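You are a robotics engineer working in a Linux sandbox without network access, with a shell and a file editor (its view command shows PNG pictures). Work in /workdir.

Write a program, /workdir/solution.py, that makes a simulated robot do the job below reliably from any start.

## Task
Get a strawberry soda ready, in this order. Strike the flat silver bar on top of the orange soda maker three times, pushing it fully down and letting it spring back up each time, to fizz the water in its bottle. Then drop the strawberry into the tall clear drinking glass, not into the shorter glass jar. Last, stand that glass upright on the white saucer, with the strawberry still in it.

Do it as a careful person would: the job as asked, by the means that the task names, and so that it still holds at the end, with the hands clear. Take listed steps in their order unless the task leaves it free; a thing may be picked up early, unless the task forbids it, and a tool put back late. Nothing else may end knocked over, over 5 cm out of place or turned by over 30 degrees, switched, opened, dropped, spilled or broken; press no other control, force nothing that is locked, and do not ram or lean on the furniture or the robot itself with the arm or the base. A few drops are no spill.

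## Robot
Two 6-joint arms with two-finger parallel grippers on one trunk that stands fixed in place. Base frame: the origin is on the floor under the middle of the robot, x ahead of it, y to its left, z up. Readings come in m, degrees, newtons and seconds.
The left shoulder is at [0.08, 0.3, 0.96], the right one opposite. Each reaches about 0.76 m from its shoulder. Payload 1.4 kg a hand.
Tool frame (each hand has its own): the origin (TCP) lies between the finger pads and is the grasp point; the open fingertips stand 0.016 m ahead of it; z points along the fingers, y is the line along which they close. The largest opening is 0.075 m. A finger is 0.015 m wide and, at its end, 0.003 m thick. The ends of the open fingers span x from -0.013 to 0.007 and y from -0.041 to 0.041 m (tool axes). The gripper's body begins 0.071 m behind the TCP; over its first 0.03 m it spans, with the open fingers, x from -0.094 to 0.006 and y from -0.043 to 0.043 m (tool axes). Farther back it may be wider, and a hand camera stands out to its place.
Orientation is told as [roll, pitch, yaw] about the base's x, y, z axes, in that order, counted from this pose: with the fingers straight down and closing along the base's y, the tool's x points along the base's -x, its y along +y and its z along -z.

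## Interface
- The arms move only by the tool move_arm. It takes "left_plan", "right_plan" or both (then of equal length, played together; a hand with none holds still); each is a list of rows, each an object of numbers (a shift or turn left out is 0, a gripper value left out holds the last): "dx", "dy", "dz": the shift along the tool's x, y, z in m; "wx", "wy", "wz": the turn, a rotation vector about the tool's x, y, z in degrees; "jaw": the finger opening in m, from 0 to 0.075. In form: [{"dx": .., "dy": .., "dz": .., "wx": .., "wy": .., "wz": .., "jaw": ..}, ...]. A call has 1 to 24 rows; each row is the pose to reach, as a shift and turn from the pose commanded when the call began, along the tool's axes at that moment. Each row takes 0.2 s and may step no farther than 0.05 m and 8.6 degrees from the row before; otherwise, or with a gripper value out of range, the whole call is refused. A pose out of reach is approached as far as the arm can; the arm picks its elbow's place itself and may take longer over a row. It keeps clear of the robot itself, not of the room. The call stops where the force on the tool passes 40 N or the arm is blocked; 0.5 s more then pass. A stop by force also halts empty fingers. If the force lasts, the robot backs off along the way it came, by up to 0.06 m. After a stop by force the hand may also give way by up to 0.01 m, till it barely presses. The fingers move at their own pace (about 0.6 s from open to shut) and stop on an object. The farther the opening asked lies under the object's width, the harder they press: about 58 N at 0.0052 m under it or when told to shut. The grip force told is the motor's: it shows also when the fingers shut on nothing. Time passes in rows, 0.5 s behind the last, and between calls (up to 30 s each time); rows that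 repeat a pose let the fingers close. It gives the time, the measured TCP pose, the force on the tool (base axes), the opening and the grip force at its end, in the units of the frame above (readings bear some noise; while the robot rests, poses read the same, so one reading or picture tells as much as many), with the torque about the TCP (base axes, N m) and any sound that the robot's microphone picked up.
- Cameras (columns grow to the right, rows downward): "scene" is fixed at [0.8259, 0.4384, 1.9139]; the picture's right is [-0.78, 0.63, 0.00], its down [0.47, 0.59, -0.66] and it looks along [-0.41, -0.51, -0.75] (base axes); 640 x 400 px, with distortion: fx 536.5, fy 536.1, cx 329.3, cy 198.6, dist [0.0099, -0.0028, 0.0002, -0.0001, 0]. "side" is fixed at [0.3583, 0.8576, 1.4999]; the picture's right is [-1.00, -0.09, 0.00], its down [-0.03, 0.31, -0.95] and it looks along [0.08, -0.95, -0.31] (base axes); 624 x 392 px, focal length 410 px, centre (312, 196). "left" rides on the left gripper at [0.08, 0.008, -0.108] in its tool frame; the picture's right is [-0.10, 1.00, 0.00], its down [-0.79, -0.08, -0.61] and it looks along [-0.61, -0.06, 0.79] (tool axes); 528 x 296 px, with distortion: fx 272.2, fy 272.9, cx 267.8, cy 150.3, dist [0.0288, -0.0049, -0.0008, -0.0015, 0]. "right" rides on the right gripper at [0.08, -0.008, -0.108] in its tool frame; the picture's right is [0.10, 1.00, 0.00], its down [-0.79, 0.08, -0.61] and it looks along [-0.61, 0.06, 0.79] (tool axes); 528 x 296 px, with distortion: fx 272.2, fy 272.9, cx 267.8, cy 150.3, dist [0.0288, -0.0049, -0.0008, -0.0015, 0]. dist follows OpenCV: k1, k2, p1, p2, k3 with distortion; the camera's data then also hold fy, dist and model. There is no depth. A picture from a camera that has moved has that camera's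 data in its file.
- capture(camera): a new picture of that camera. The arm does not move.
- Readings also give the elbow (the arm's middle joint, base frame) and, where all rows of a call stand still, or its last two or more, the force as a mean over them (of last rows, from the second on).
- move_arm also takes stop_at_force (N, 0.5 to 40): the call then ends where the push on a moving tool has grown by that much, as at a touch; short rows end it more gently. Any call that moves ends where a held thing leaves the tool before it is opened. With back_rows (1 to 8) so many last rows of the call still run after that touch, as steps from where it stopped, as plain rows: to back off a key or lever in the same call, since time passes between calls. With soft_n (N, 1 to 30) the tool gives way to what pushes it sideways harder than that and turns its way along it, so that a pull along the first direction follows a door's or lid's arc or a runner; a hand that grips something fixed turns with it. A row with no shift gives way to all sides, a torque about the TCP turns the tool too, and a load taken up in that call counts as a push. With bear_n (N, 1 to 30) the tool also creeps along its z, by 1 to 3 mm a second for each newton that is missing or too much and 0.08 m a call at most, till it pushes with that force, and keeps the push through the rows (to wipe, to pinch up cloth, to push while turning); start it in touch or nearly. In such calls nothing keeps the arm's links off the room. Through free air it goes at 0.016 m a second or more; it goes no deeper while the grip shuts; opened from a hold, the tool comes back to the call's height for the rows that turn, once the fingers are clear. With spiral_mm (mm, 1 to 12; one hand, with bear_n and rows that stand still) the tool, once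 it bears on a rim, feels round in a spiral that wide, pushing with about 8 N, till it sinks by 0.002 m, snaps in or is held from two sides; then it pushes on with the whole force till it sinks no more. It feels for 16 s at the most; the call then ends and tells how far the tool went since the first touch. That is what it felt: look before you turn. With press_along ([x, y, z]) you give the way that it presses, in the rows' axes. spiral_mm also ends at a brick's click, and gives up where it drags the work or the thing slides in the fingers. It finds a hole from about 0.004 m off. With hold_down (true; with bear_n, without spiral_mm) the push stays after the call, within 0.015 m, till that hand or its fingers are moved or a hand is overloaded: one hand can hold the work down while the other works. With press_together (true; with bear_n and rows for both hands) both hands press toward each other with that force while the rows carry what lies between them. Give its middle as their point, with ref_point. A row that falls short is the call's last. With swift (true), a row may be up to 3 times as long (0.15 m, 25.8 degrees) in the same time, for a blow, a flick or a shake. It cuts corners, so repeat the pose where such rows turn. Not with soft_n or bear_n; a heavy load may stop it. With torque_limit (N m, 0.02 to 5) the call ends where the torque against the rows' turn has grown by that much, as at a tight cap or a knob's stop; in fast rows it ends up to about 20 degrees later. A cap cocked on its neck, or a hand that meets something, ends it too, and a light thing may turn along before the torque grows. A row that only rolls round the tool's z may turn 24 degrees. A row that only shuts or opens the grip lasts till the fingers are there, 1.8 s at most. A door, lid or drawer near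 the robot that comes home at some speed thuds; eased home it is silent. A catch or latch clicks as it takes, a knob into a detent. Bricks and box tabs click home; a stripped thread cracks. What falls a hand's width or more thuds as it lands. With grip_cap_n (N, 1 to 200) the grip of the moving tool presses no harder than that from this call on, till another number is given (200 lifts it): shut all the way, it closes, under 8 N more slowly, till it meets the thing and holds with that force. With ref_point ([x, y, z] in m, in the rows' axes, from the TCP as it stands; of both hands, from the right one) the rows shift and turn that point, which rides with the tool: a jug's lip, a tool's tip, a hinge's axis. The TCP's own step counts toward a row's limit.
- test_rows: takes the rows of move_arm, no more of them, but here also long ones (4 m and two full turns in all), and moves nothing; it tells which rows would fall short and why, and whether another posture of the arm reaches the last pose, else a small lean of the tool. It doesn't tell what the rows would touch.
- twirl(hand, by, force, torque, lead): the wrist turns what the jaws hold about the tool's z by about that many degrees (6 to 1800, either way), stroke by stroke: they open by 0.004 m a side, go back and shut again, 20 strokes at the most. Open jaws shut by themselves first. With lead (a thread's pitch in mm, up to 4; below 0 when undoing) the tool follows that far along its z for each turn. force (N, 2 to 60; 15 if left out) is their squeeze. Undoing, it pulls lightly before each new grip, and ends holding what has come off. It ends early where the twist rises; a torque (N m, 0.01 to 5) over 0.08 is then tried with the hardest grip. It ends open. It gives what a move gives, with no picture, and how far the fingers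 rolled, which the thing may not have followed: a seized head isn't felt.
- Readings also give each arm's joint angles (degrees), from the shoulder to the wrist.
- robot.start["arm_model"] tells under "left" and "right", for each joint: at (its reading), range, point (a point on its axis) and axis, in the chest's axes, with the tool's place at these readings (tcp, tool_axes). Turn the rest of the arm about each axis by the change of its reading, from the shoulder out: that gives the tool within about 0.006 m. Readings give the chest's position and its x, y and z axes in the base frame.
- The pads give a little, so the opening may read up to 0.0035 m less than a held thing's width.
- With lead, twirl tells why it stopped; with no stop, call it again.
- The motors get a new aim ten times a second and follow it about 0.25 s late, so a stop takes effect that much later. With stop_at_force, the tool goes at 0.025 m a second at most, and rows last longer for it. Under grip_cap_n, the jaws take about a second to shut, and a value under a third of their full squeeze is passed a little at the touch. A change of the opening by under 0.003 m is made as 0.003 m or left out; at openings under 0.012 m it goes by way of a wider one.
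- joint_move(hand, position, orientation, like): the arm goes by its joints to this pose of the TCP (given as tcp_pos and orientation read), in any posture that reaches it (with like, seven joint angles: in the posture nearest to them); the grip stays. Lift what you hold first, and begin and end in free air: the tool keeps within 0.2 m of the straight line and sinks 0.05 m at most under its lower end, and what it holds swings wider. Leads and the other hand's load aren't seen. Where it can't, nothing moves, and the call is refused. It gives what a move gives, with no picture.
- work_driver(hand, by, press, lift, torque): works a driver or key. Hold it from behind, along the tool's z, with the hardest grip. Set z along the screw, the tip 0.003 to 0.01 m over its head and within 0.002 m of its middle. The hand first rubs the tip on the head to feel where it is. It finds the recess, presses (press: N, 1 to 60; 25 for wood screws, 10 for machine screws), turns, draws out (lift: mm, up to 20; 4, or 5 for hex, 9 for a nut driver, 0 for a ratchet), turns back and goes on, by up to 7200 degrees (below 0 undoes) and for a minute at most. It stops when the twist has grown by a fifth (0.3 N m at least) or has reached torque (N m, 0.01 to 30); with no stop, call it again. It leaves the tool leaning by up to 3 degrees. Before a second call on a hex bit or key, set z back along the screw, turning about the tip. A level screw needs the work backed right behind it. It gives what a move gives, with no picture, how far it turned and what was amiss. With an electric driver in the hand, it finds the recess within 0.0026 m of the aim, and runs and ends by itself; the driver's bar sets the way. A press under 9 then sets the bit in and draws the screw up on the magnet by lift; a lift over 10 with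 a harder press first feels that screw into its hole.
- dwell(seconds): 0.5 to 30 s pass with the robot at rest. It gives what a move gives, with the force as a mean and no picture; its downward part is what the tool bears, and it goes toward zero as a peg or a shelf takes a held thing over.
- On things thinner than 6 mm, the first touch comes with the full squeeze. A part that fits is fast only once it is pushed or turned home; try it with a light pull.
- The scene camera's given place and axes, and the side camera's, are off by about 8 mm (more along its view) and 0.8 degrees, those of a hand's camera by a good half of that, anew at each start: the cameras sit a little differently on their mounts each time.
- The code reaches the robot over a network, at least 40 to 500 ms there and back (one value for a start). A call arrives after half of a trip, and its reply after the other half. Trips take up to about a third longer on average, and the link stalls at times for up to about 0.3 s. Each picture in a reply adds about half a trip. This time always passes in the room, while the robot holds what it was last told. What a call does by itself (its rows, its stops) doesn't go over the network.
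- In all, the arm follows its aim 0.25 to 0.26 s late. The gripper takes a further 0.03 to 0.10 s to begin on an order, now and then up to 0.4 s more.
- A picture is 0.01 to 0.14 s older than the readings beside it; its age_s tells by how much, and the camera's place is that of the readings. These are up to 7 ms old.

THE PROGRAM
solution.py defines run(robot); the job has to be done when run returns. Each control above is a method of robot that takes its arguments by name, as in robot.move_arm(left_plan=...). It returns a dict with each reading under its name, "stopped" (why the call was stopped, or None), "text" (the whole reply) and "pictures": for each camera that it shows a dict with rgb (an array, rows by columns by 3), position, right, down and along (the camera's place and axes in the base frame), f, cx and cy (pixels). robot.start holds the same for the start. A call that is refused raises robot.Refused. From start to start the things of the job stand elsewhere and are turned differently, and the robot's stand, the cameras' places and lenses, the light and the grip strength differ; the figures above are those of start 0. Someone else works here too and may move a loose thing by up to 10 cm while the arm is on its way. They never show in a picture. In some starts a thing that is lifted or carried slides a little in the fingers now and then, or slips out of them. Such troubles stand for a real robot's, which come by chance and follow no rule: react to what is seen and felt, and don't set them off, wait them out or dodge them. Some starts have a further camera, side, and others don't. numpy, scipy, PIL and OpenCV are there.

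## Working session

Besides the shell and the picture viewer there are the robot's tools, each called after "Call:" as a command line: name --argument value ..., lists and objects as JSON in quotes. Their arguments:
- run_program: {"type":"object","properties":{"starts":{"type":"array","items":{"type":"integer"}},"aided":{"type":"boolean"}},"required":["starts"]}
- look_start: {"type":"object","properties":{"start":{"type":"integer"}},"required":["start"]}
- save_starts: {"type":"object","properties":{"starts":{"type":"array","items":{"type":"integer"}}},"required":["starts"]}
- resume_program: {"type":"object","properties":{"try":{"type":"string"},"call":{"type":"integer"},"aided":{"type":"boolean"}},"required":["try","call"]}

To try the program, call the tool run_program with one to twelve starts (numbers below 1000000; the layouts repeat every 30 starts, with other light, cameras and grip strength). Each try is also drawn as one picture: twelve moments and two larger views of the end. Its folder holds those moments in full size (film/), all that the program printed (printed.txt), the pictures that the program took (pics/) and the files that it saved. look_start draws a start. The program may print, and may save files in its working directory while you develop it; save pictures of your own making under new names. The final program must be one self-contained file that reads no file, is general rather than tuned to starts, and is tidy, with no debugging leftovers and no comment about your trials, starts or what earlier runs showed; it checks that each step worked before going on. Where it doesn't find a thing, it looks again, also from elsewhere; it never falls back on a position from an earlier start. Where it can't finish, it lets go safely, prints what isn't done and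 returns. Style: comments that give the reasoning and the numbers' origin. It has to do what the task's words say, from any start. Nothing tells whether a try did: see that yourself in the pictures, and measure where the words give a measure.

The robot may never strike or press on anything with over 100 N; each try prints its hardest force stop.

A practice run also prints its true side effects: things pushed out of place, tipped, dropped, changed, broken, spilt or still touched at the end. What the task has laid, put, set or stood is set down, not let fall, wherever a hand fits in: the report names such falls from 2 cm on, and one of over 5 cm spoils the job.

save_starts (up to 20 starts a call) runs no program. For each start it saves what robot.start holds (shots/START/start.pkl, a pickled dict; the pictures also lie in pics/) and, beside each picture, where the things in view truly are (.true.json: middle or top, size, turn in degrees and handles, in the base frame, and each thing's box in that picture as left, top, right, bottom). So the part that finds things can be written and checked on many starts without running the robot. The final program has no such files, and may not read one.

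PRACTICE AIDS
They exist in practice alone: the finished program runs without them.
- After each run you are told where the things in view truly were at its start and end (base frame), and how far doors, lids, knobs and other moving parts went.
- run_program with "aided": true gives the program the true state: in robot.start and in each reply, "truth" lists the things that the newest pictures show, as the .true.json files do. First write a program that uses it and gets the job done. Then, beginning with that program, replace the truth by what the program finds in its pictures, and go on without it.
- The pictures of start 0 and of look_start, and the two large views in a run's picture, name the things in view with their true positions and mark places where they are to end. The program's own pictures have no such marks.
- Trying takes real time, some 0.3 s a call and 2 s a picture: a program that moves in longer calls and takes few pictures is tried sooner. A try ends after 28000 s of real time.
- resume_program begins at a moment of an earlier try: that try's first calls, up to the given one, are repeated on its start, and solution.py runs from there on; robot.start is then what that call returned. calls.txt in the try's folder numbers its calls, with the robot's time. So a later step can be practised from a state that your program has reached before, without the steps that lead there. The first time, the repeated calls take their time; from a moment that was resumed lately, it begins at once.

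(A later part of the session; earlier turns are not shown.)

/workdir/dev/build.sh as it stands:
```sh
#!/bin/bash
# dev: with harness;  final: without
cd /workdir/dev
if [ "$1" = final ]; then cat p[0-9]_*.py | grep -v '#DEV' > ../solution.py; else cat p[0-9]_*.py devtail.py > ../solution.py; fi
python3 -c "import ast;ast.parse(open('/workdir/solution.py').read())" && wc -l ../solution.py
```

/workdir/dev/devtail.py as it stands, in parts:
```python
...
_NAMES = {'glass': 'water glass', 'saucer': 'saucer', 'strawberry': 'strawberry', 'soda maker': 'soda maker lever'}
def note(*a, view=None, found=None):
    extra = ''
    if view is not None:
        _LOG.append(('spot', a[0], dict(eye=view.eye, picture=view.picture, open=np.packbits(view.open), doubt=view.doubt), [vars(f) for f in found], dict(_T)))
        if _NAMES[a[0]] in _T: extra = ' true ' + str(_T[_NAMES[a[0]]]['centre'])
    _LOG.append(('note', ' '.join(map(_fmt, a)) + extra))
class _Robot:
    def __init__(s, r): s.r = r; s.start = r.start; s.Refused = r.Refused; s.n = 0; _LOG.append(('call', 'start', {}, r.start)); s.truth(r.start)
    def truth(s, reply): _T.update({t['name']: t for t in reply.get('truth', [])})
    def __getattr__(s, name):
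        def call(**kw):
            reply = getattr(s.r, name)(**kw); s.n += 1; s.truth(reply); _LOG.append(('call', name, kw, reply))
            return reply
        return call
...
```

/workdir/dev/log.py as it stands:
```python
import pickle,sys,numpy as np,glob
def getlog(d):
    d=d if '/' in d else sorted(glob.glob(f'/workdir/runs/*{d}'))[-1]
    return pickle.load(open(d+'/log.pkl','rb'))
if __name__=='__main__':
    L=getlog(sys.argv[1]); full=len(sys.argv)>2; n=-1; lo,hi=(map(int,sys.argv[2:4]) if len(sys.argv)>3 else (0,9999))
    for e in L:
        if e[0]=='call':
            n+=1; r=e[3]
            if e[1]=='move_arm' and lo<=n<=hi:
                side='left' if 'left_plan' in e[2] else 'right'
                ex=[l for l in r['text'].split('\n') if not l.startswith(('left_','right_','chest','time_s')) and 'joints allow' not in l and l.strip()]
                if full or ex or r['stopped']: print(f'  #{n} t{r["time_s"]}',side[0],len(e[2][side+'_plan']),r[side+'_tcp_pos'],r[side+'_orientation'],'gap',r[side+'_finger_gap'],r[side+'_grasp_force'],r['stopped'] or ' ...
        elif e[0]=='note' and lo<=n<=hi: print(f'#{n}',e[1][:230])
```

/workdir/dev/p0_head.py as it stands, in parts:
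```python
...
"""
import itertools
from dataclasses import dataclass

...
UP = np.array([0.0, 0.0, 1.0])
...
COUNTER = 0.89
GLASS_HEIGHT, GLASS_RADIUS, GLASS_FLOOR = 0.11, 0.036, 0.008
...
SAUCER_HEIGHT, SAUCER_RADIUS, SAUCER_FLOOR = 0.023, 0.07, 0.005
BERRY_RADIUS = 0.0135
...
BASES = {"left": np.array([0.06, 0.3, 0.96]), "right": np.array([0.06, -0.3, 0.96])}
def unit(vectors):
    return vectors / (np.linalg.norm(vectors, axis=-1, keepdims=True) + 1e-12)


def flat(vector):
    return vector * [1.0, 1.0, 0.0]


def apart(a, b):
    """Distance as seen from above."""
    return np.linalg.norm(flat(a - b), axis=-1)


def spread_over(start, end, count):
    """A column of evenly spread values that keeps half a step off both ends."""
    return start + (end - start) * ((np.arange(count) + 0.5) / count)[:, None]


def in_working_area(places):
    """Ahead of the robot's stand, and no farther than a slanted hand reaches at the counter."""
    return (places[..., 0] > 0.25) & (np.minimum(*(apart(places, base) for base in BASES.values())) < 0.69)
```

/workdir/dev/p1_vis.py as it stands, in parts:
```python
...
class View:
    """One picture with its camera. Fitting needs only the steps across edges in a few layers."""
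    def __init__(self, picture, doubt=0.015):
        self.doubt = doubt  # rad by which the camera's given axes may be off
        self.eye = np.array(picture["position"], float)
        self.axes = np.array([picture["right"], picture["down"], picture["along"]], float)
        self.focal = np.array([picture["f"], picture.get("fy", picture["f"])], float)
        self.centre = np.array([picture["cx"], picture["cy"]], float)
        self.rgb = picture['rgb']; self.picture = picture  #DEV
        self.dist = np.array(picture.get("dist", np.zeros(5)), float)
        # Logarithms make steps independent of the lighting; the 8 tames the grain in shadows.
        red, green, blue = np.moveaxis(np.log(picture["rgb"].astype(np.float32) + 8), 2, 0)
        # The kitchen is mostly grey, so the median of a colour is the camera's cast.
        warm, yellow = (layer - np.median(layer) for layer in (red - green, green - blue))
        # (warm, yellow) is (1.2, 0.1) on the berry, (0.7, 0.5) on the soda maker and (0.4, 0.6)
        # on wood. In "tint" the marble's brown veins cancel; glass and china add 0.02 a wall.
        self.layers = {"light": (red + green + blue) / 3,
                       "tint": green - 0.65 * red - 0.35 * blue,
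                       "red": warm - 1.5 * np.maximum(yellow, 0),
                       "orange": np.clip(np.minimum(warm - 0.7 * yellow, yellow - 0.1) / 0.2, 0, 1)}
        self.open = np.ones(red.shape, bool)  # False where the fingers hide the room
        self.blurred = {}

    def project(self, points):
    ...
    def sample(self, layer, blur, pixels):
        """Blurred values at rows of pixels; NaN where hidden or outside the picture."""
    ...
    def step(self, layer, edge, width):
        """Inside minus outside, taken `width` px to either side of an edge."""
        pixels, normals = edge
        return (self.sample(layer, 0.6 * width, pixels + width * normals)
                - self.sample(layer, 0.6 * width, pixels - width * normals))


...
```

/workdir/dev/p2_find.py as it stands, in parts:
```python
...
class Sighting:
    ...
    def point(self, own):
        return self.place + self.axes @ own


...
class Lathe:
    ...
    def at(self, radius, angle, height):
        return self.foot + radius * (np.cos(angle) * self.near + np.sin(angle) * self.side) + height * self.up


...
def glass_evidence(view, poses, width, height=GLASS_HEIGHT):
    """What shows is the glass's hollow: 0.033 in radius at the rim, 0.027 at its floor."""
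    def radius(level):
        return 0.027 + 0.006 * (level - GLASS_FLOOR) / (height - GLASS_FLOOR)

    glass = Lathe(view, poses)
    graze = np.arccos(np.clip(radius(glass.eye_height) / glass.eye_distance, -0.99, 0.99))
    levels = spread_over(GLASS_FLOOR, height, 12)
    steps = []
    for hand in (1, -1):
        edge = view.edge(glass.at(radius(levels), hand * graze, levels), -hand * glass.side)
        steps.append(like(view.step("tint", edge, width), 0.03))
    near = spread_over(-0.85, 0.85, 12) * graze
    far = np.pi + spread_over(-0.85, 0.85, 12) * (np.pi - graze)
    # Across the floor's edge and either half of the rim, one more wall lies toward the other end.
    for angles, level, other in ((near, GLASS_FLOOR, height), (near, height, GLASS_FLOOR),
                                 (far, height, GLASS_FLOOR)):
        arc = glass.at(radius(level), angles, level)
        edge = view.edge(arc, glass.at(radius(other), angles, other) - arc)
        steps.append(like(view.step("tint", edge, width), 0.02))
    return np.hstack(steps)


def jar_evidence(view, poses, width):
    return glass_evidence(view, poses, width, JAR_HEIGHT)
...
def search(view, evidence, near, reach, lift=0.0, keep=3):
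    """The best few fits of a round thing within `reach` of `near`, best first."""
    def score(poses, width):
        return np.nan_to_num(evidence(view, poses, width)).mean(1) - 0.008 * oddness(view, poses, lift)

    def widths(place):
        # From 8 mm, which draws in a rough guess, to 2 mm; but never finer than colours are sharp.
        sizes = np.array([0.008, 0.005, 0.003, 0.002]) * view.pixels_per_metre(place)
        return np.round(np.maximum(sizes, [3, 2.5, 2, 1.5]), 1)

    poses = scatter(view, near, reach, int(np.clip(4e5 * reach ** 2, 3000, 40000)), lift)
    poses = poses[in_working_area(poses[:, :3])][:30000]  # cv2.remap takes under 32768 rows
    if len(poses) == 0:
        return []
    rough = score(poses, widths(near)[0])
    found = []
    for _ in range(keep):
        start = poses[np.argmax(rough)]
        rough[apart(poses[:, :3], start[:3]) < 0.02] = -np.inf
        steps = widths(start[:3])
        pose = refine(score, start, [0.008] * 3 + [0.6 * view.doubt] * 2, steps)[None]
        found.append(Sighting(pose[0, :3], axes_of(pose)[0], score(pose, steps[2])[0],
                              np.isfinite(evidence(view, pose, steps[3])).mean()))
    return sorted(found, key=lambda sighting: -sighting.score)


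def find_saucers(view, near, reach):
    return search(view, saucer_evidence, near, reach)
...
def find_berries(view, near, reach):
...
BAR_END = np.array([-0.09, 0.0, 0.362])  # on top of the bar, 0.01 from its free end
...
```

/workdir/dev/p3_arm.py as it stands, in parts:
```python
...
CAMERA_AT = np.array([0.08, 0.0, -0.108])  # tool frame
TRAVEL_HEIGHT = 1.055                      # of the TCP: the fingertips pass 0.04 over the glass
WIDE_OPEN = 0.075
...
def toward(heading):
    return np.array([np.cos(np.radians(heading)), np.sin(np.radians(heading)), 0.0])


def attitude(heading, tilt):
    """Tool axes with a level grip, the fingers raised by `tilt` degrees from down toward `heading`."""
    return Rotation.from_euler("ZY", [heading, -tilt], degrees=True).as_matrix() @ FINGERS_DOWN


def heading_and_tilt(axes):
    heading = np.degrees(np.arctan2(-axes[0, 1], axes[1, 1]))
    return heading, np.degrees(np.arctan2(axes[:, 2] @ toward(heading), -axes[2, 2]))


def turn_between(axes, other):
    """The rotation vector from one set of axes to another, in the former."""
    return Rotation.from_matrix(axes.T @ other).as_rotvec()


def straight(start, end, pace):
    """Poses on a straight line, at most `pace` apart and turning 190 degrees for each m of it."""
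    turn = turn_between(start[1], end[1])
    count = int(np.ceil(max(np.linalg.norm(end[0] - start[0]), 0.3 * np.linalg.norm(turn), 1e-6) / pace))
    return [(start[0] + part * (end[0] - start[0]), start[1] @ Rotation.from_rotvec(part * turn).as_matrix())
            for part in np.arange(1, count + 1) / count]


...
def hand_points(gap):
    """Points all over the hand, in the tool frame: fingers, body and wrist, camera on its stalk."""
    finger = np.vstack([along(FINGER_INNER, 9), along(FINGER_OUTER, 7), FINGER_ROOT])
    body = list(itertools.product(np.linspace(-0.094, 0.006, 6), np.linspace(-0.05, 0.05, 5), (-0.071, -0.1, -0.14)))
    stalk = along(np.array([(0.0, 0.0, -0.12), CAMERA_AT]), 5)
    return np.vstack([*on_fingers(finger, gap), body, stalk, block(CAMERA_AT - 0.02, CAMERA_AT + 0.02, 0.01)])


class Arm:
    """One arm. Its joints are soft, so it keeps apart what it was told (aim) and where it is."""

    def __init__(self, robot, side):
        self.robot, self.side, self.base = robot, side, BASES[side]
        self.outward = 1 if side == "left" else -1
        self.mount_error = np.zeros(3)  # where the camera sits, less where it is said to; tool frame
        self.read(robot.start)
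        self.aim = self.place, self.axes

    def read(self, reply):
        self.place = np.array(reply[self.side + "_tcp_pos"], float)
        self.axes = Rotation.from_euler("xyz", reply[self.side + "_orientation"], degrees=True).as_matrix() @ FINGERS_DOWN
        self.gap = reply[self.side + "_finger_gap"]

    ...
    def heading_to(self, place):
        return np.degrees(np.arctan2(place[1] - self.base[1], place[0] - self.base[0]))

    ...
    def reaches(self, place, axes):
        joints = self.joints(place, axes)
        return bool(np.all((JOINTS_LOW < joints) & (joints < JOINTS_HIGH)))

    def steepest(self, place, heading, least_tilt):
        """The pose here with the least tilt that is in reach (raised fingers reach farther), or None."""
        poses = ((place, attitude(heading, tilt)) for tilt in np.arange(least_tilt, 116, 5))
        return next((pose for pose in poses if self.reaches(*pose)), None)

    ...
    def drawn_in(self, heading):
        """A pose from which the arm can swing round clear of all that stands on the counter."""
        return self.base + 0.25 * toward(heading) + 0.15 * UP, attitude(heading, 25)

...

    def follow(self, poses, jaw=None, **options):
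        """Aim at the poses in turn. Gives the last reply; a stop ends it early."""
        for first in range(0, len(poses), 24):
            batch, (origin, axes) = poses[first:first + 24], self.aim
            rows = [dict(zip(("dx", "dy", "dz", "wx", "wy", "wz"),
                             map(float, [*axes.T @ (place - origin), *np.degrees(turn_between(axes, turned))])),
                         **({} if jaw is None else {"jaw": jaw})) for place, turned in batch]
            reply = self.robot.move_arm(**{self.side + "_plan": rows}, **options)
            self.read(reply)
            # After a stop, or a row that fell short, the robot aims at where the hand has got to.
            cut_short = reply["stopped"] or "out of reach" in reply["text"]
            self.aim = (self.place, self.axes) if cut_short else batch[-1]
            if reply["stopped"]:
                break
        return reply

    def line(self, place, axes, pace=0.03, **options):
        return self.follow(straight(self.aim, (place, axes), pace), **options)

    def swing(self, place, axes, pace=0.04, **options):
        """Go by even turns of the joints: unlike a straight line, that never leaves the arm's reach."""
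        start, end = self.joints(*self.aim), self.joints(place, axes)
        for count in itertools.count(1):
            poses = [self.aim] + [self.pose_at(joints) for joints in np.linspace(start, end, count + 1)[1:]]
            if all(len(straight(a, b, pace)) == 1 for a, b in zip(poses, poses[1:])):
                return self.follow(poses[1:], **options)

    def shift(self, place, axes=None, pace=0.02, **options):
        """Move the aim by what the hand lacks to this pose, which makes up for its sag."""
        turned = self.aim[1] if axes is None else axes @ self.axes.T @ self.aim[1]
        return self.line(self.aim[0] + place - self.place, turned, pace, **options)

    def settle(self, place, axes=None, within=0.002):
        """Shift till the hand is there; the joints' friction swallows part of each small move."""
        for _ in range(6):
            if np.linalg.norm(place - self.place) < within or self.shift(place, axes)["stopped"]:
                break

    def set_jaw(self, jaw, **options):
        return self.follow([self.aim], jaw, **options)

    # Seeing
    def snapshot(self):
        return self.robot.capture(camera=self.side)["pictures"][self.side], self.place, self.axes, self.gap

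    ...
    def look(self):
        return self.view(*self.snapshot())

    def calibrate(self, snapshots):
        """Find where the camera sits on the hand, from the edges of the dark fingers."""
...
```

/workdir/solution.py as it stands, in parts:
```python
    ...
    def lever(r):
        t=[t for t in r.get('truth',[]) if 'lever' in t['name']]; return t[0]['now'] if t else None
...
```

View /workdir/dev/o.png

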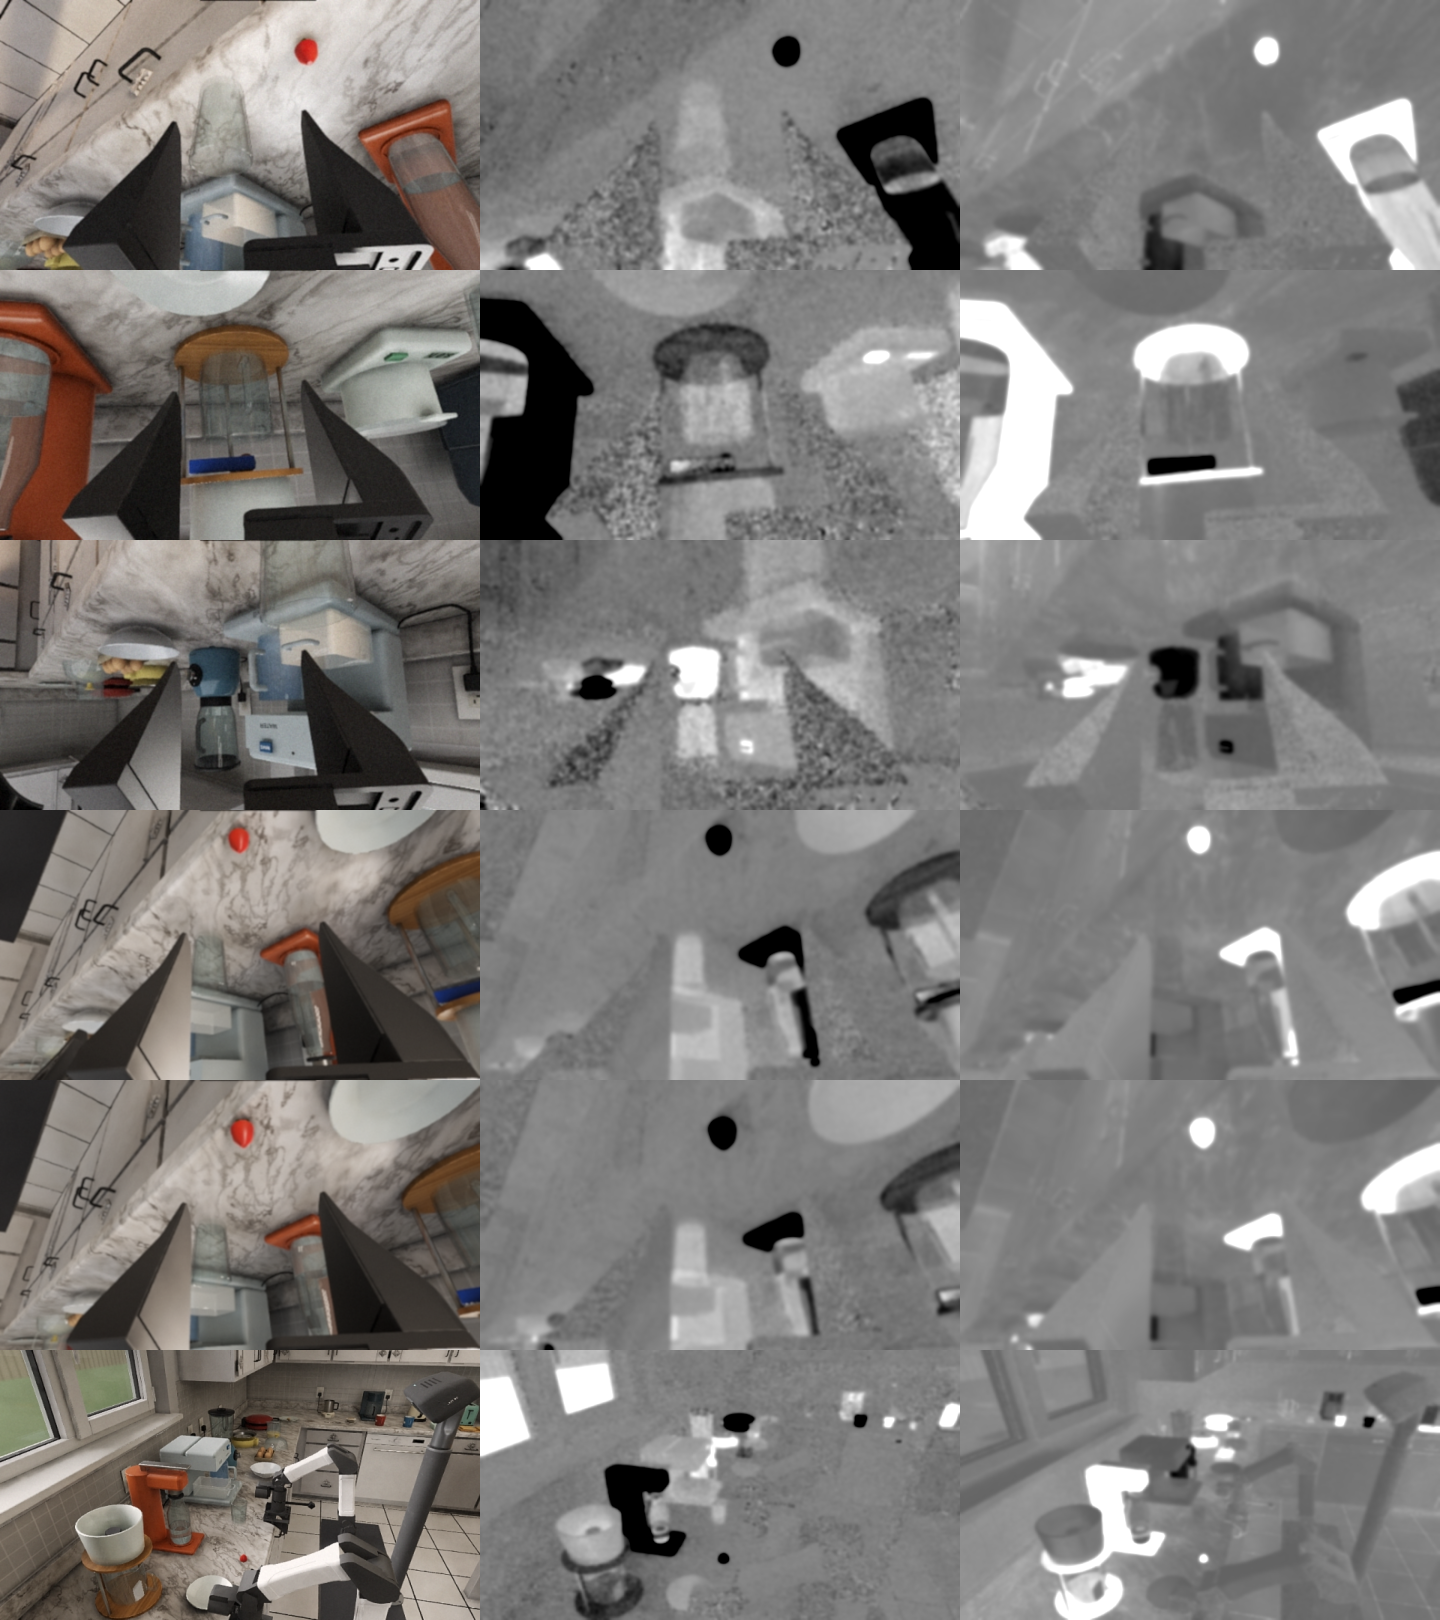

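```bash
cd /workdir/dev; python3 - <<'E'
import re
def sub(f,a,b):
    s=open(f).read(); assert s.count(a)==1,(f,a,s.count(a)); open(f,'w').write(s.replace(a,b))
sub('p1_vis.py','''                       "red": warm''','''                       "plain": np.clip((0.3 - np.abs(warm + yellow)) / 0.15, 0, 1),
                       "red": warm''')
sub('p2_find.py','''    return np.hstack(steps)


def jar''','''    # Jugs and bottles look much alike, but they stand on wood or coloured plastic.
    ground = view.sample("plain", 2, view.project(glass.at(0.04, spread_over(-2, 2, 10), 0)))
    return np.hstack(steps) * np.minimum(np.nan_to_num(ground, nan=1).mean(1, keepdims=True) + 0.2, 1)


def jar''')
sub('p2_find.py','''    return sorted(found, key=lambda sighting: -sighting.score)


def find_saucers''','''    return sorted((sighting for sighting in found if apart(sighting.place, near) < reach + 0.02
                   and in_working_area(sighting.place)), key=lambda sighting: -sighting.score)


def find_saucers''')
s=open('p3_arm.py').read()
s=s.replace('''class Arm:
''','''class Setback(Exception):
    """This attempt has failed; the step starts again from a fresh look."""


class Arm:
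''')
s=s.replace('''        self.read(robot.start)
''','''        self.load = None                # the name of what it holds
        self.read(robot.start)
''')
a=s.index('    def follow('); b=s.index('    def line(')
s=s[:a]+'''    def follow(self, poses, jaw=None, **options):
        """Aim at the poses in turn, and give the last reply. Only a blow may end in a stop."""
        for first in range(0, len(poses), 24):
            batch, (origin, axes) = poses[first:first + 24], self.aim
            rows = [dict(zip(("dx", "dy", "dz", "wx", "wy", "wz"),
                             map(float, [*axes.T @ (place - origin), *np.degrees(turn_between(axes, turned))])),
                         **({} if jaw is None else {"jaw": jaw})) for place, turned in batch]
            reply = self.robot.move_arm(**{self.side + "_plan": rows}, **options)
            self.read(reply)
            # After a stop, or a row that fell short, the robot aims at where the hand has got to.
            cut_short = reply["stopped"] or "out of reach" in reply["text"]
            self.aim = (self.place, self.axes) if cut_short else batch[-1]
            if self.load and (self.gap < self.held_gap - 0.01 or "left" in (reply["stopped"] or "").replace("left hand", "")):
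                lost, self.load = self.load, None
                raise Setback(f"the {lost} slipped out of the fingers")
            if reply["stopped"] and not options.get("swift"):
                raise Setback(reply["stopped"])
        return reply

'''+s[b:]
s=s.replace('''            if np.linalg.norm(place - self.place) < within or self.shift(place, axes)["stopped"]:
                break

    def set_jaw(self, jaw, **options):
        return self.follow([self.aim], jaw, **options)
''','''            if np.linalg.norm(place - self.place) > within:
                self.shift(place, axes)

    def grip(self, name, force, least, most):
        """Shut the fingers on a thing whose width is between `least` and `most`."""
        self.follow([self.aim], 0.0, grip_cap_n=force)
        note(name, 'gap', self.gap)  #DEV
        if not least < self.gap < most:
            raise Setback(f"the fingers missed the {name}")
        self.load, self.held_gap = name, self.gap

    def release(self, jaw):
        self.load = None
        self.follow([self.aim], jaw)
''')
open('p3_arm.py','w').write(s)
E
cat > p4_job.py <<'E'


# ---------------------------------------------------------------------------------------------
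# The job
# ---------------------------------------------------------------------------------------------

class Unfinished(Exception):
    """The job can't be taken further."""


MAKER, BERRY, GLASS, SAUCER = "soda maker", "strawberry", "glass", "saucer"
FINDERS = {MAKER: find_makers, BERRY: find_berries, GLASS: find_glasses, SAUCER: find_saucers}
ENOUGH = {MAKER: 0.55, BERRY: 0.5, GLASS: 0.28, SAUCER: 0.4}  # the least scores that count as seen
COUNTER_MIDDLE = np.array([0.5, 0.0, COUNTER])
NUDGED = 0.14  # how far from its last place a thing is sought: someone's 0.1 m, and our own error

BERRY_JAW = 0.05
BERRY_PAD = np.array([-0.001, 0.0, 0.008])  # the spot of the pads that takes the berry; tool frame
BERRY_WAIST = 0.013                         # its height then, which leaves the tips 0.004 off the counter
GLASS_WAIST = 0.062  # over the glass's centre of weight, and the gripper's body clears the rim by 0.012
CARRY_LIFT = SAUCER_HEIGHT + 0.014


class Job:
    def __init__(self, robot):
        self.robot = robot
        self.arms = [Arm(robot, side) for side in BASES]
        self.working = None  # the arm that is out; the other is parked
        self.places = {}     # where each thing was last seen
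        self.leads = {}      # where the last survey puts the things that no close look has found yet
        self.surveys = 0
        self.strikes = 0
        self.foot = None     # the held glass's foot and its upright, in the tool frame

    # Getting about

    def rise(self, arm):
        if arm.place[2] < TRAVEL_HEIGHT - 0.025:
            arm.line(*(arm.over(arm.place, arm.axes) or arm.drawn_in(arm.heading_to(arm.place))))

    def park(self):
        arm = self.working
        self.rise(arm)
        arm.swing(*arm.drawn_in(arm.heading_to(arm.place)))
        arm.swing(*arm.drawn_in(35 * arm.outward))
        self.working = None

    def travel(self, arm, place, axes, jaw=WIDE_OPEN):
        """Take a hand to a pose at travelling height or above."""
        if self.working not in (None, arm):
            self.park()
        self.working = arm
        self.rise(arm)
        here, there = arm.heading_to(arm.place), arm.heading_to(place)
        if max(arm.place[2], place[2]) > TRAVEL_HEIGHT + 0.1:  # to or from the bar
            arm.swing(*arm.drawn_in(here))
            arm.swing(*arm.drawn_in(there))
        arm.glide(place, axes, jaw=None if arm.load else jaw)

    def nearest(self, place):
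        return min(self.arms, key=lambda arm: apart(arm.base, place))

    def clearance(self, arm, poses, gap, but):
        """The least room between the hand at these poses and the things, bar one, or its own arm."""
        maker = self.places[MAKER]
        # Upright cylinders, as (place, radius, height over the counter).
        around = [(maker + [-0.05, 0, 0], 0.095, 0.02), (maker + [-0.05, 0, 0], 0.055, 0.365),
                  (maker + [0.06, 0, 0], 0.06, 0.365), (arm.base, 0.05, 0.35)]
        sizes = {GLASS: (GLASS_RADIUS, GLASS_HEIGHT), SAUCER: (SAUCER_RADIUS, SAUCER_HEIGHT)}
        around += [(self.places[name], *size) for name, size in sizes.items()
                   if name not in but and apart(self.places[name], self.places[but[0]]) > size[0] - 0.01]
        points = np.vstack([place + hand_points(gap) @ axes.T for place, axes in poses])
        return min(np.maximum(apart(points, place) - radius, points[:, 2] - COUNTER - height).min()
                   for place, radius, height in around)

    def free_spot(self):
        """A bare place that both arms reach: as far out as glass and saucer are, and near the middle."""
        ahead = (self.places[GLASS][0] + self.places[SAUCER][0]) / 2
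        spots = [np.array([ahead, aside, COUNTER]) for aside in sorted(np.arange(-0.3, 0.31, 0.02), key=abs)]
        return max(spots, key=lambda spot: min(0.13, *(apart(spot, self.places[name]) for name in (BERRY, GLASS, SAUCER))))

    # Looking

    def survey(self):
        """Sweep the counter with each hand's camera, and list where the things may be."""
        views = []
        for arm in self.arms:
            snapshots = []
            for heading in ((10, -20, -45), (25, -5, -33))[self.surveys % 2]:
                self.travel(arm, *arm.drawn_in(heading * arm.outward))
                snapshots.append(arm.snapshot())
            # Each pose of the arms hides another part of the counter from the fixed cameras.
            views += [View(self.robot.capture(camera=camera)["pictures"][camera])
                      for camera in ("scene", "side") if camera in self.robot.start["pictures"]]
            if not self.surveys:
                arm.calibrate(snapshots)
            views += [arm.view(*snapshot) for snapshot in snapshots]
        self.surveys += 1
        for view in views: note('survey', view=view, found=[])  #DEV
        for name, find in FINDERS.items():
            if name not in self.places:
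                seen = [sighting for view in views for sighting in find(view, COUNTER_MIDDLE, 0.6)]
                self.leads[name] = self.agree(seen, ENOUGH[name])
        note('leads', self.leads)  #DEV

    @staticmethod
    def agree(sightings, enough):
        """Places that the sightings point to, those with the most support first."""
        places = np.array([sighting.place for sighting in sightings]).reshape(-1, 3)
        weights = np.array([max(sighting.score - enough, 0) ** 2 for sighting in sightings])
        close = apart(places[:, None], places[None]) < 0.06
        leads = []
        while weights.any() and len(leads) < 3:
            members = close[np.argmax(close @ weights)]
            leads.append(flat(np.average(places, 0, weights * members)) + COUNTER * UP)
            weights[members] = 0
        return leads

    def vantage(self, arm, name, place):
        """A pose whose camera has the thing whole in view, between and just under the fingertips."""
        heading = arm.heading_to(place)
        if name == MAKER:
            return arm.steepest(place + BAR_END - 0.24 * toward(heading) - 0.04 * UP, heading, 50) or arm.drawn_in(heading)
        middle, off_fingers = (GLASS_HEIGHT / 2, 24 if arm.load else 28) if name == GLASS else (0.015, 23)
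        for tilt in range(15, 56, 5):
            axes = attitude(heading, tilt)
            camera = axes @ CAMERA_AT
            back = (TRAVEL_HEIGHT + camera[2] - COUNTER - middle) * np.tan(np.radians(tilt + off_fingers))
            pose = flat(place - camera) - back * toward(heading) + TRAVEL_HEIGHT * UP, axes
            if arm.reaches(*pose):
                return pose
        return arm.drawn_in(heading)

    def spot(self, view, name, near, reach=NUDGED):
        """The thing in this picture, or None. Its place is kept."""
        found = FINDERS[name](view, near, reach)
        note(name, [(s.place.round(3).tolist(), round(s.score, 2), round(s.share, 2)) for s in found[:2]], view=view, found=found)  #DEV
        if not found or found[0].score < ENOUGH[name] * max(found[0].share, 0.7):
            return None
        self.places[name] = found[0].place
        return found[0]

    def expect(self, view, name, near, within):
        """The thing, which has to be where the move that is under way was planned for."""
        seen = self.spot(view, name, near)
        if not seen or apart(seen.place, near) > within:
            raise Setback(f"the {name} isn't where it was")
        return seen

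    def guesses(self, name):
        """Where to look for a thing: at its last place, then where one survey after another points."""
        last = self.places.get(name)
        if last is not None:
            yield last
            yield last - 0.08 * unit(flat(last - self.nearest(last).base))  # it may lie under the hand
            del self.places[name]
        for _ in range(2):
            if name not in self.leads:
                self.survey()
            yield from self.leads.pop(name)
        if last is not None:
            self.places[name] = last

    def inspect(self, name, arm=None):
        """Go and see the thing from close by. Gives its sighting and the view."""
        for guess in self.guesses(name):
            for _ in range(3):
                looker = arm or self.nearest(guess)
                self.travel(looker, *self.vantage(looker, name, guess))
                view = looker.look()
                seen = self.spot(view, name, guess)
                if not seen:
                    break
                if apart(seen.place, guess) < 0.035:
                    return seen, view
                guess = seen.place
        raise Unfinished(f"the {name} is nowhere to be seen")

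    def get_ready(self):
        for arm in self.arms:
            # The hands may hang in front of the counter's edge, so first straight up.
            arm.line(flat(arm.place) - [0.005, 0, 0] + max(arm.place[2], 1.01) * UP, attitude(0, 5))
            self.working = arm
            self.park()
        for name in (SAUCER, BERRY, GLASS):
            self.inspect(name)
        return True

    # Fizzing

    def fizz(self):
        maker, _ = self.inspect(MAKER)
        arm, heading = self.working, self.working.heading_to(maker.point(BAR_END))
        # A second look from just before the bar, where the hand's wrong tilt hardly matters.
        before = arm.steepest(maker.point(BAR_END) - 0.1 * toward(heading) - 0.015 * UP, heading, 65)
        if before is None:
            raise Unfinished("the bar is out of reach")
        arm.swing(*before, jaw=0.05)
        bar = self.expect(arm.look(), MAKER, maker.place, 0.06).point(BAR_END)
        # The fingers point a little up, so that their flat undersides meet the bar at its very end,
        # and are nearly shut, so that it can't pass between them.
        raised = arm.steepest(bar + 0.012 * toward(heading) + 0.045 * UP, heading, 100)
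        if raised is None:
            raise Unfinished("the bar is out of reach")
        arm.swing(raised[0] - 0.09 * toward(heading), attitude(heading, 90), jaw=0.02)
        arm.line(*raised)
        try:
            while self.strikes < 3:
                arm.settle(raised[0], within=0.006)
                self.strike(arm, bar)
        finally:
            arm.line(arm.place - 0.09 * toward(heading), attitude(heading, 90))
        return True

    def strike(self, arm, bar):
        """One blow from above the bar, down to its stop, and up again till it has sprung back."""
        raised, (heading, tilt) = arm.aim, heading_and_tilt(arm.aim[1])
        # The bar stops 0.02 down and needs 5 N there. The soft arm gives that once it is held back
        # by 0.045, and calls itself blocked from about 0.08 on. Its wrist yields by some 10 degrees.
        down = raised[0] - 0.11 * UP, attitude(heading, tilt - 10)
        reply = arm.follow([down] * 2, swift=True)
        clicked = "click" in reply["text"]
        note('strike', arm.place[2] - down[0][2], bar[2] - arm.place[2], clicked, 'lever', lever())  #DEV
        if not reply["stopped"] and arm.place[2] - down[0][2] < 0.045:
            down = down[0] - 0.02 * UP, down[1]
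            clicked |= "click" in arm.follow([down], swift=True)["text"]
            note('deeper', arm.place[2] - down[0][2], bar[2] - arm.place[2], clicked, 'lever', lever())  #DEV
        if arm.place[2] < bar[2] - 0.045:
            raise Setback("the fingers went past the bar")
        arm.line(raised[0] + 0.015 * UP, raised[1], pace=0.045)
        note('up', arm.place[2] - bar[2], 'lever', lever())  #DEV
        if not clicked:
            raise Setback("the bar didn't click")
        self.strikes += 1

    # The strawberry

    def plan_berry_grip(self, arms):
        """The best (arm, gripping pose, pose just before it) that keeps the hand off the other things."""
        berry, best, least = self.places[BERRY], None, np.inf
        for arm, swerve, tilt in itertools.product(arms, range(-105, 106, 15), range(0, 51, 5)):
            axes = attitude(arm.heading_to(berry) + swerve, tilt)
            grip = berry + BERRY_WAIST * UP - axes @ BERRY_PAD, axes
            before = grip[0] - 0.04 * axes[:, 2], axes
            cost = abs(swerve) / 90 + abs(tilt - 20) / 45 + 5 * max(apart(arm.base, self.places[GLASS]) - 0.5, 0)
            if cost > least or not (arm.reaches(*grip) and arm.reaches(*before) and arm.over(*before)):
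                continue
            way = [grip, *straight(grip, before, 0.02), *straight(before, arm.over(*before), 0.03)]
            room = self.clearance(arm, way, BERRY_JAW, but=[BERRY])
            cost += 100 * max(0.025 - room, 0)
            if room > 0.002 and cost < least:
                best, least = (arm, grip, before), cost
        return best

    def pick_berry(self):
        plan = self.plan_berry_grip(self.arms)
        berry, view = self.inspect(BERRY, plan and plan[0])
        plan = self.plan_berry_grip([self.working]) or self.plan_berry_grip(self.arms)
        if plan is None:
            self.move_glass(self.free_spot())
            raise Setback("no hand can get at the strawberry")
        arm, grip, before = plan
        note('berry plan', arm.side, heading_and_tilt(grip[1]), arm.heading_to(grip[0]))  #DEV
        self.travel(arm, *arm.over(*before), jaw=BERRY_JAW)
        arm.line(before[0] + 0.01 * UP, before[1])
        for back in (0.02, 0.0):
            seen = self.expect(arm.look(), BERRY, berry.place, 0.03)
            arm.settle(grip[0] + seen.place - berry.place - back * grip[1][:, 2], within=0.002 + back / 10)
        # 4 N holds its few grams well and stays under the 7 N that would dent it.
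        arm.grip(BERRY, 4, 0.018, 0.036)
        # Straight up at first, for the counter's edge may be close behind it.
        arm.shift(arm.place + 0.03 * UP, pace=0.015)

    def lay_berry(self, arm):
        spot = self.free_spot()
        pose = arm.steepest(spot + (BERRY_WAIST + 0.02) * UP, arm.heading_to(spot), 15)
        self.travel(arm, *arm.over(*pose))
        arm.line(*pose)
        arm.settle(pose[0] - 0.005 * UP, within=0.004)
        arm.release(BERRY_JAW)
        self.places[BERRY] = spot

    def release_berry(self, arm):
        """Bring the berry just over the rim and let go, if the glass is still seen under it."""
        glass, _ = self.inspect(GLASS, arm)
        heading = arm.heading_to(glass.place)
        # At 25 degrees or more, the gripper's body hardly juts out beyond the glass.
        pose = arm.steepest(glass.point((GLASS_HEIGHT + 0.045) * UP), heading, 25)
        if pose is None or heading_and_tilt(pose[1])[1] > 75:
            self.lay_berry(arm)
            raise Setback("the glass is out of this arm's reach")
        arm.glide(*pose)
        arm.settle(glass.point((GLASS_HEIGHT + 0.022) * UP) - arm.axes @ BERRY_PAD, within=0.003)
        self.expect(arm.look(), GLASS, glass.place, 0.025)
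        arm.release(arm.gap + 0.015)

    def berry_in_glass(self):
        glass, view = self.inspect(GLASS, self.working)
        for berry in find_berries(view, glass.place, 0.1):
            # Where the line of sight meets the level at which a berry lies in the glass. Inside,
            # that is within 0.014 of the axis; outside, 0.036 or more from it.
            ray, up = berry.place + BERRY_RADIUS * UP - view.eye, glass.axes[:, 2]
            middle = glass.place + (GLASS_FLOOR + BERRY_RADIUS) * up
            off = np.linalg.norm(view.eye + ray * ((middle - view.eye) @ up) / (ray @ up) - middle)
            note('in glass?', off, berry.score)  #DEV
            if off < 0.026 and berry.score > 0.3:
                self.places[BERRY] = glass.place
                return True
        return False

    def drop_berry(self):
        holder = next((arm for arm in self.arms if arm.load), None)
        if holder is None:
            if self.berry_in_glass():
                return True
            self.pick_berry()
        self.release_berry(holder or self.working)
        return False

    # The glass

    def glass_poses(self, arm, foot, but):
        """The best (gripping pose, pose before it) for a glass that stands or is to stand here, or None."""
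        best, least = None, np.inf
        for swerve, tilt in itertools.product(range(-60, 61, 10), (50, 55, 60)):
            heading = arm.heading_to(foot) + swerve
            grip = foot + GLASS_WAIST * UP, attitude(heading, tilt)
            before = grip[0] - 0.065 * toward(heading), grip[1]
            cost = abs(swerve) / 40 + abs(tilt - 55) / 10
            # Sagging under the glass, the hand is aimed up to 0.025 higher than it carries.
            if cost > least or not (arm.reaches(grip[0] + (CARRY_LIFT + 0.025) * UP, grip[1])
                                    and arm.reaches(*before) and arm.over(*before)):
                continue
            room = self.clearance(arm, [grip, before], WIDE_OPEN, but)
            cost += 100 * max(0.02 - room, 0)
            if room > 0.002 and cost < least:
                best, least = (grip, before), cost
        return best

    def grip_glass(self, arm):
        """Slide the open fingers round the glass, with 0.003 to spare a side, and shut them."""
        planned = self.inspect(GLASS, arm)[0].place
        poses = self.glass_poses(arm, planned, [GLASS])
        if poses is None:
            raise Setback("no hand can get at the glass")
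        grip, before = poses
        self.travel(arm, *arm.over(*before))
        arm.line(before[0] + 0.005 * UP, before[1])
        for back in (0.055, 0.04, 0.0):
            glass = self.expect(arm.look(), GLASS, planned, 0.035)
            arm.settle(glass.point(GLASS_WAIST * UP) - back * unit(grip[0] - before[0]), within=0.0015 if back else 0.004)
        arm.grip(GLASS, 25, 0.06, 0.074)
        # The fingers have centred it between them.
        self.foot = (glass.place - arm.place) @ arm.axes * [1, 0, 1], heading_and_tilt(arm.axes)[1]

    def holding_over(self, place, heading):
        """The pose that holds the glass upright with its foot at this place."""
        foot, tilt = self.foot
        axes = attitude(heading, tilt)
        return place - axes @ foot, axes

    def stand_glass(self, arm, place, heading):
        """Lower the glass till what is under it has taken its weight, let go and draw back."""
        arm.settle(*self.holding_over(place + CARRY_LIFT * UP, heading), within=0.003)
        over, axes = self.holding_over(place + 0.015 * UP, heading)
        arm.shift(over, axes)
        # The glass weighs the hand down by up to 0.02, so the aim goes on that far after the touch.
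        sag = arm.aim[0][2] - arm.place[2]
        for _ in range(14):
            arm.shift(flat(over) + (arm.place[2] - 0.007) * UP, axes)
            note('lower', arm.place[2] - over[2] + 0.015, arm.aim[0] - arm.place, heading_and_tilt(arm.axes), arm.gap)  #DEV
            if arm.aim[0][2] - arm.place[2] < sag - 0.022:
                break
        self.places[GLASS] = place
        self.leave_glass(arm)

    def leave_glass(self, arm):
        arm.release(WIDE_OPEN)
        arm.shift(arm.place - 0.07 * toward(heading_and_tilt(arm.axes)[0]), pace=0.012)

    def move_glass(self, spot=None):
        """Stand the glass at a spot of the counter, else on the saucer or, failing that, within its arm's reach."""
        able = [arm for arm in self.arms if self.glass_poses(arm, self.places[GLASS], [GLASS])]
        if not able:
            raise Unfinished("no hand can get at the glass")
        goal = self.places[SAUCER] if spot is None else spot
        arm = min(able, key=lambda arm: max(apart(arm.base, self.places[GLASS]), apart(arm.base, goal)))
        if spot is None:
            goal = self.inspect(SAUCER, arm)[0].place
        self.grip_glass(arm)
        arm.settle(*self.holding_over(self.places[GLASS] + CARRY_LIFT * UP, heading_and_tilt(arm.axes)[0]), within=0.004)
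        for _ in range(4):
            poses = self.glass_poses(arm, goal, [SAUCER, GLASS])
            if poses is None and spot is None:
                goal = spot = self.free_spot()
                continue
            if poses is None:
                break
            heading = heading_and_tilt(poses[0][1])[0]
            if spot is not None:
                return self.stand_glass(arm, spot, heading)
            # From 0.06 short of the saucer's middle, the low camera still sees most of its rim.
            arm.shift(*self.holding_over(goal + CARRY_LIFT * UP - 0.06 * toward(heading), heading), pace=0.015)
            saucer = self.spot(arm.look(), SAUCER, goal)
            if not saucer:
                break
            moved, goal = apart(saucer.place, goal), flat(saucer.place) + self.places[GLASS][2] * UP
            if moved < 0.025:
                arm.settle(*self.holding_over(goal + CARRY_LIFT * UP, heading), within=0.004)
                self.spot(arm.look(), SAUCER, goal, 0.03)  #DEV
                return self.stand_glass(arm, goal + SAUCER_FLOOR * UP, heading)
        raise Setback("the saucer isn't where it was")

    def place_glass(self):
        glass, view = self.inspect(GLASS, self.working)
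        if apart(glass.place, self.places[SAUCER]) < 0.05:
            saucer = self.spot(view, SAUCER, glass.place)
            note('on saucer?', saucer and apart(saucer.place, glass.place))  #DEV
            if saucer and apart(saucer.place, glass.place) < 0.016:
                return True
        self.move_glass()
        return False

    # The whole

    def get_clear(self):
        """After a setback: a held glass goes back, and a low, empty hand draws back the way it came."""
        arm = self.working
        if arm and arm.load == GLASS:
            self.stand_glass(arm, self.places[GLASS], arm.heading_to(self.places[GLASS]))
        elif arm and not arm.load and arm.place[2] < COUNTER + GLASS_HEIGHT:
            if apart(arm.place, self.places[GLASS]) < 0.06 and heading_and_tilt(arm.axes)[1] > 45:
                self.leave_glass(arm)
            else:
                arm.release(max(arm.gap, BERRY_JAW))
                arm.shift(arm.place - 0.03 * arm.axes[:, 2])

    def persist(self, step):
        """Repeat a step till it sees that it is done."""
        trouble = "it doesn't look done"
        for _ in range(10):
            try:
                if step():
                    return
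            except Setback as setback:
                trouble = setback
                note('SETBACK', setback)  #DEV
                with contextlib.suppress(Setback):
                    self.get_clear()
        raise Unfinished(trouble)

    def finish(self):
        """Put down whatever is held, and take the hands away."""
        for arm in self.arms:
            if arm.load == BERRY:
                self.lay_berry(arm)
        if self.working:
            if self.working.load:
                self.get_clear()
            self.park()
        return True


def run(robot):
    job = Job(robot)
    steps = [("find the things", job.get_ready), ("strike the bar three times", job.fizz),
             ("drop the strawberry into the glass", job.drop_berry),
             ("stand the glass on the saucer", job.place_glass)]
    try:
        while steps:
            job.persist(steps[0][1])
            steps.pop(0)
        if not job.berry_in_glass():
            print("Not done: the strawberry isn't seen in the glass any more.")
    except (Unfinished, robot.Refused) as trouble:
        print(f"Not done: {'; '.join(name for name, _ in steps)} ({trouble}).")
    try:
        job.persist(job.finish)
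    except (Unfinished, robot.Refused) as trouble:
        print(f"The hands aren't clear ({trouble}).")
E
python3 - <<'E'
def sub(f,a,b):
    s=open(f).read(); assert s.count(a)==1,(f,a,s.count(a)); open(f,'w').write(s.replace(a,b))
sub('/workdir/dev/p0_head.py','import itertools\n','import contextlib\nimport itertools\n')
sub('/workdir/dev/p3_arm.py','''    def shift(''','''    def glide(self, place, axes, **options):
        """Go straight, which keeps the height and stays over the counter, if all the way is in reach."""
        in_reach = all(self.reaches(*pose) for pose in straight(self.aim, (place, axes), 0.03))
        return (self.line if in_reach else self.swing)(place, axes, **options)

    def shift(''')
sub('/workdir/dev/devtail.py',"        if _NAMES[a[0]] in _T:","        if _NAMES.get(a[0]) in _T:")
sub('/workdir/dev/devtail.py',"class _Robot:","def lever(): return _T.get('soda maker lever', {}).get('now')\nclass _Robot:")
sub('/workdir/dev/log.py',"if 'joints allow' not in l" if False else "'joints allow' not in l and l.strip()","'joints allow' not in l and l.strip() and not l.startswith(('stops so far','stopped in'))")
sub('/workdir/dev/log.py',"elif e[0]=='note' and lo<=n<=hi:","elif e[0]=='note' and lo<=n<=hi and e[1]!='survey':")
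E
./build.sh
```

```text
1138 ../solution.py
```

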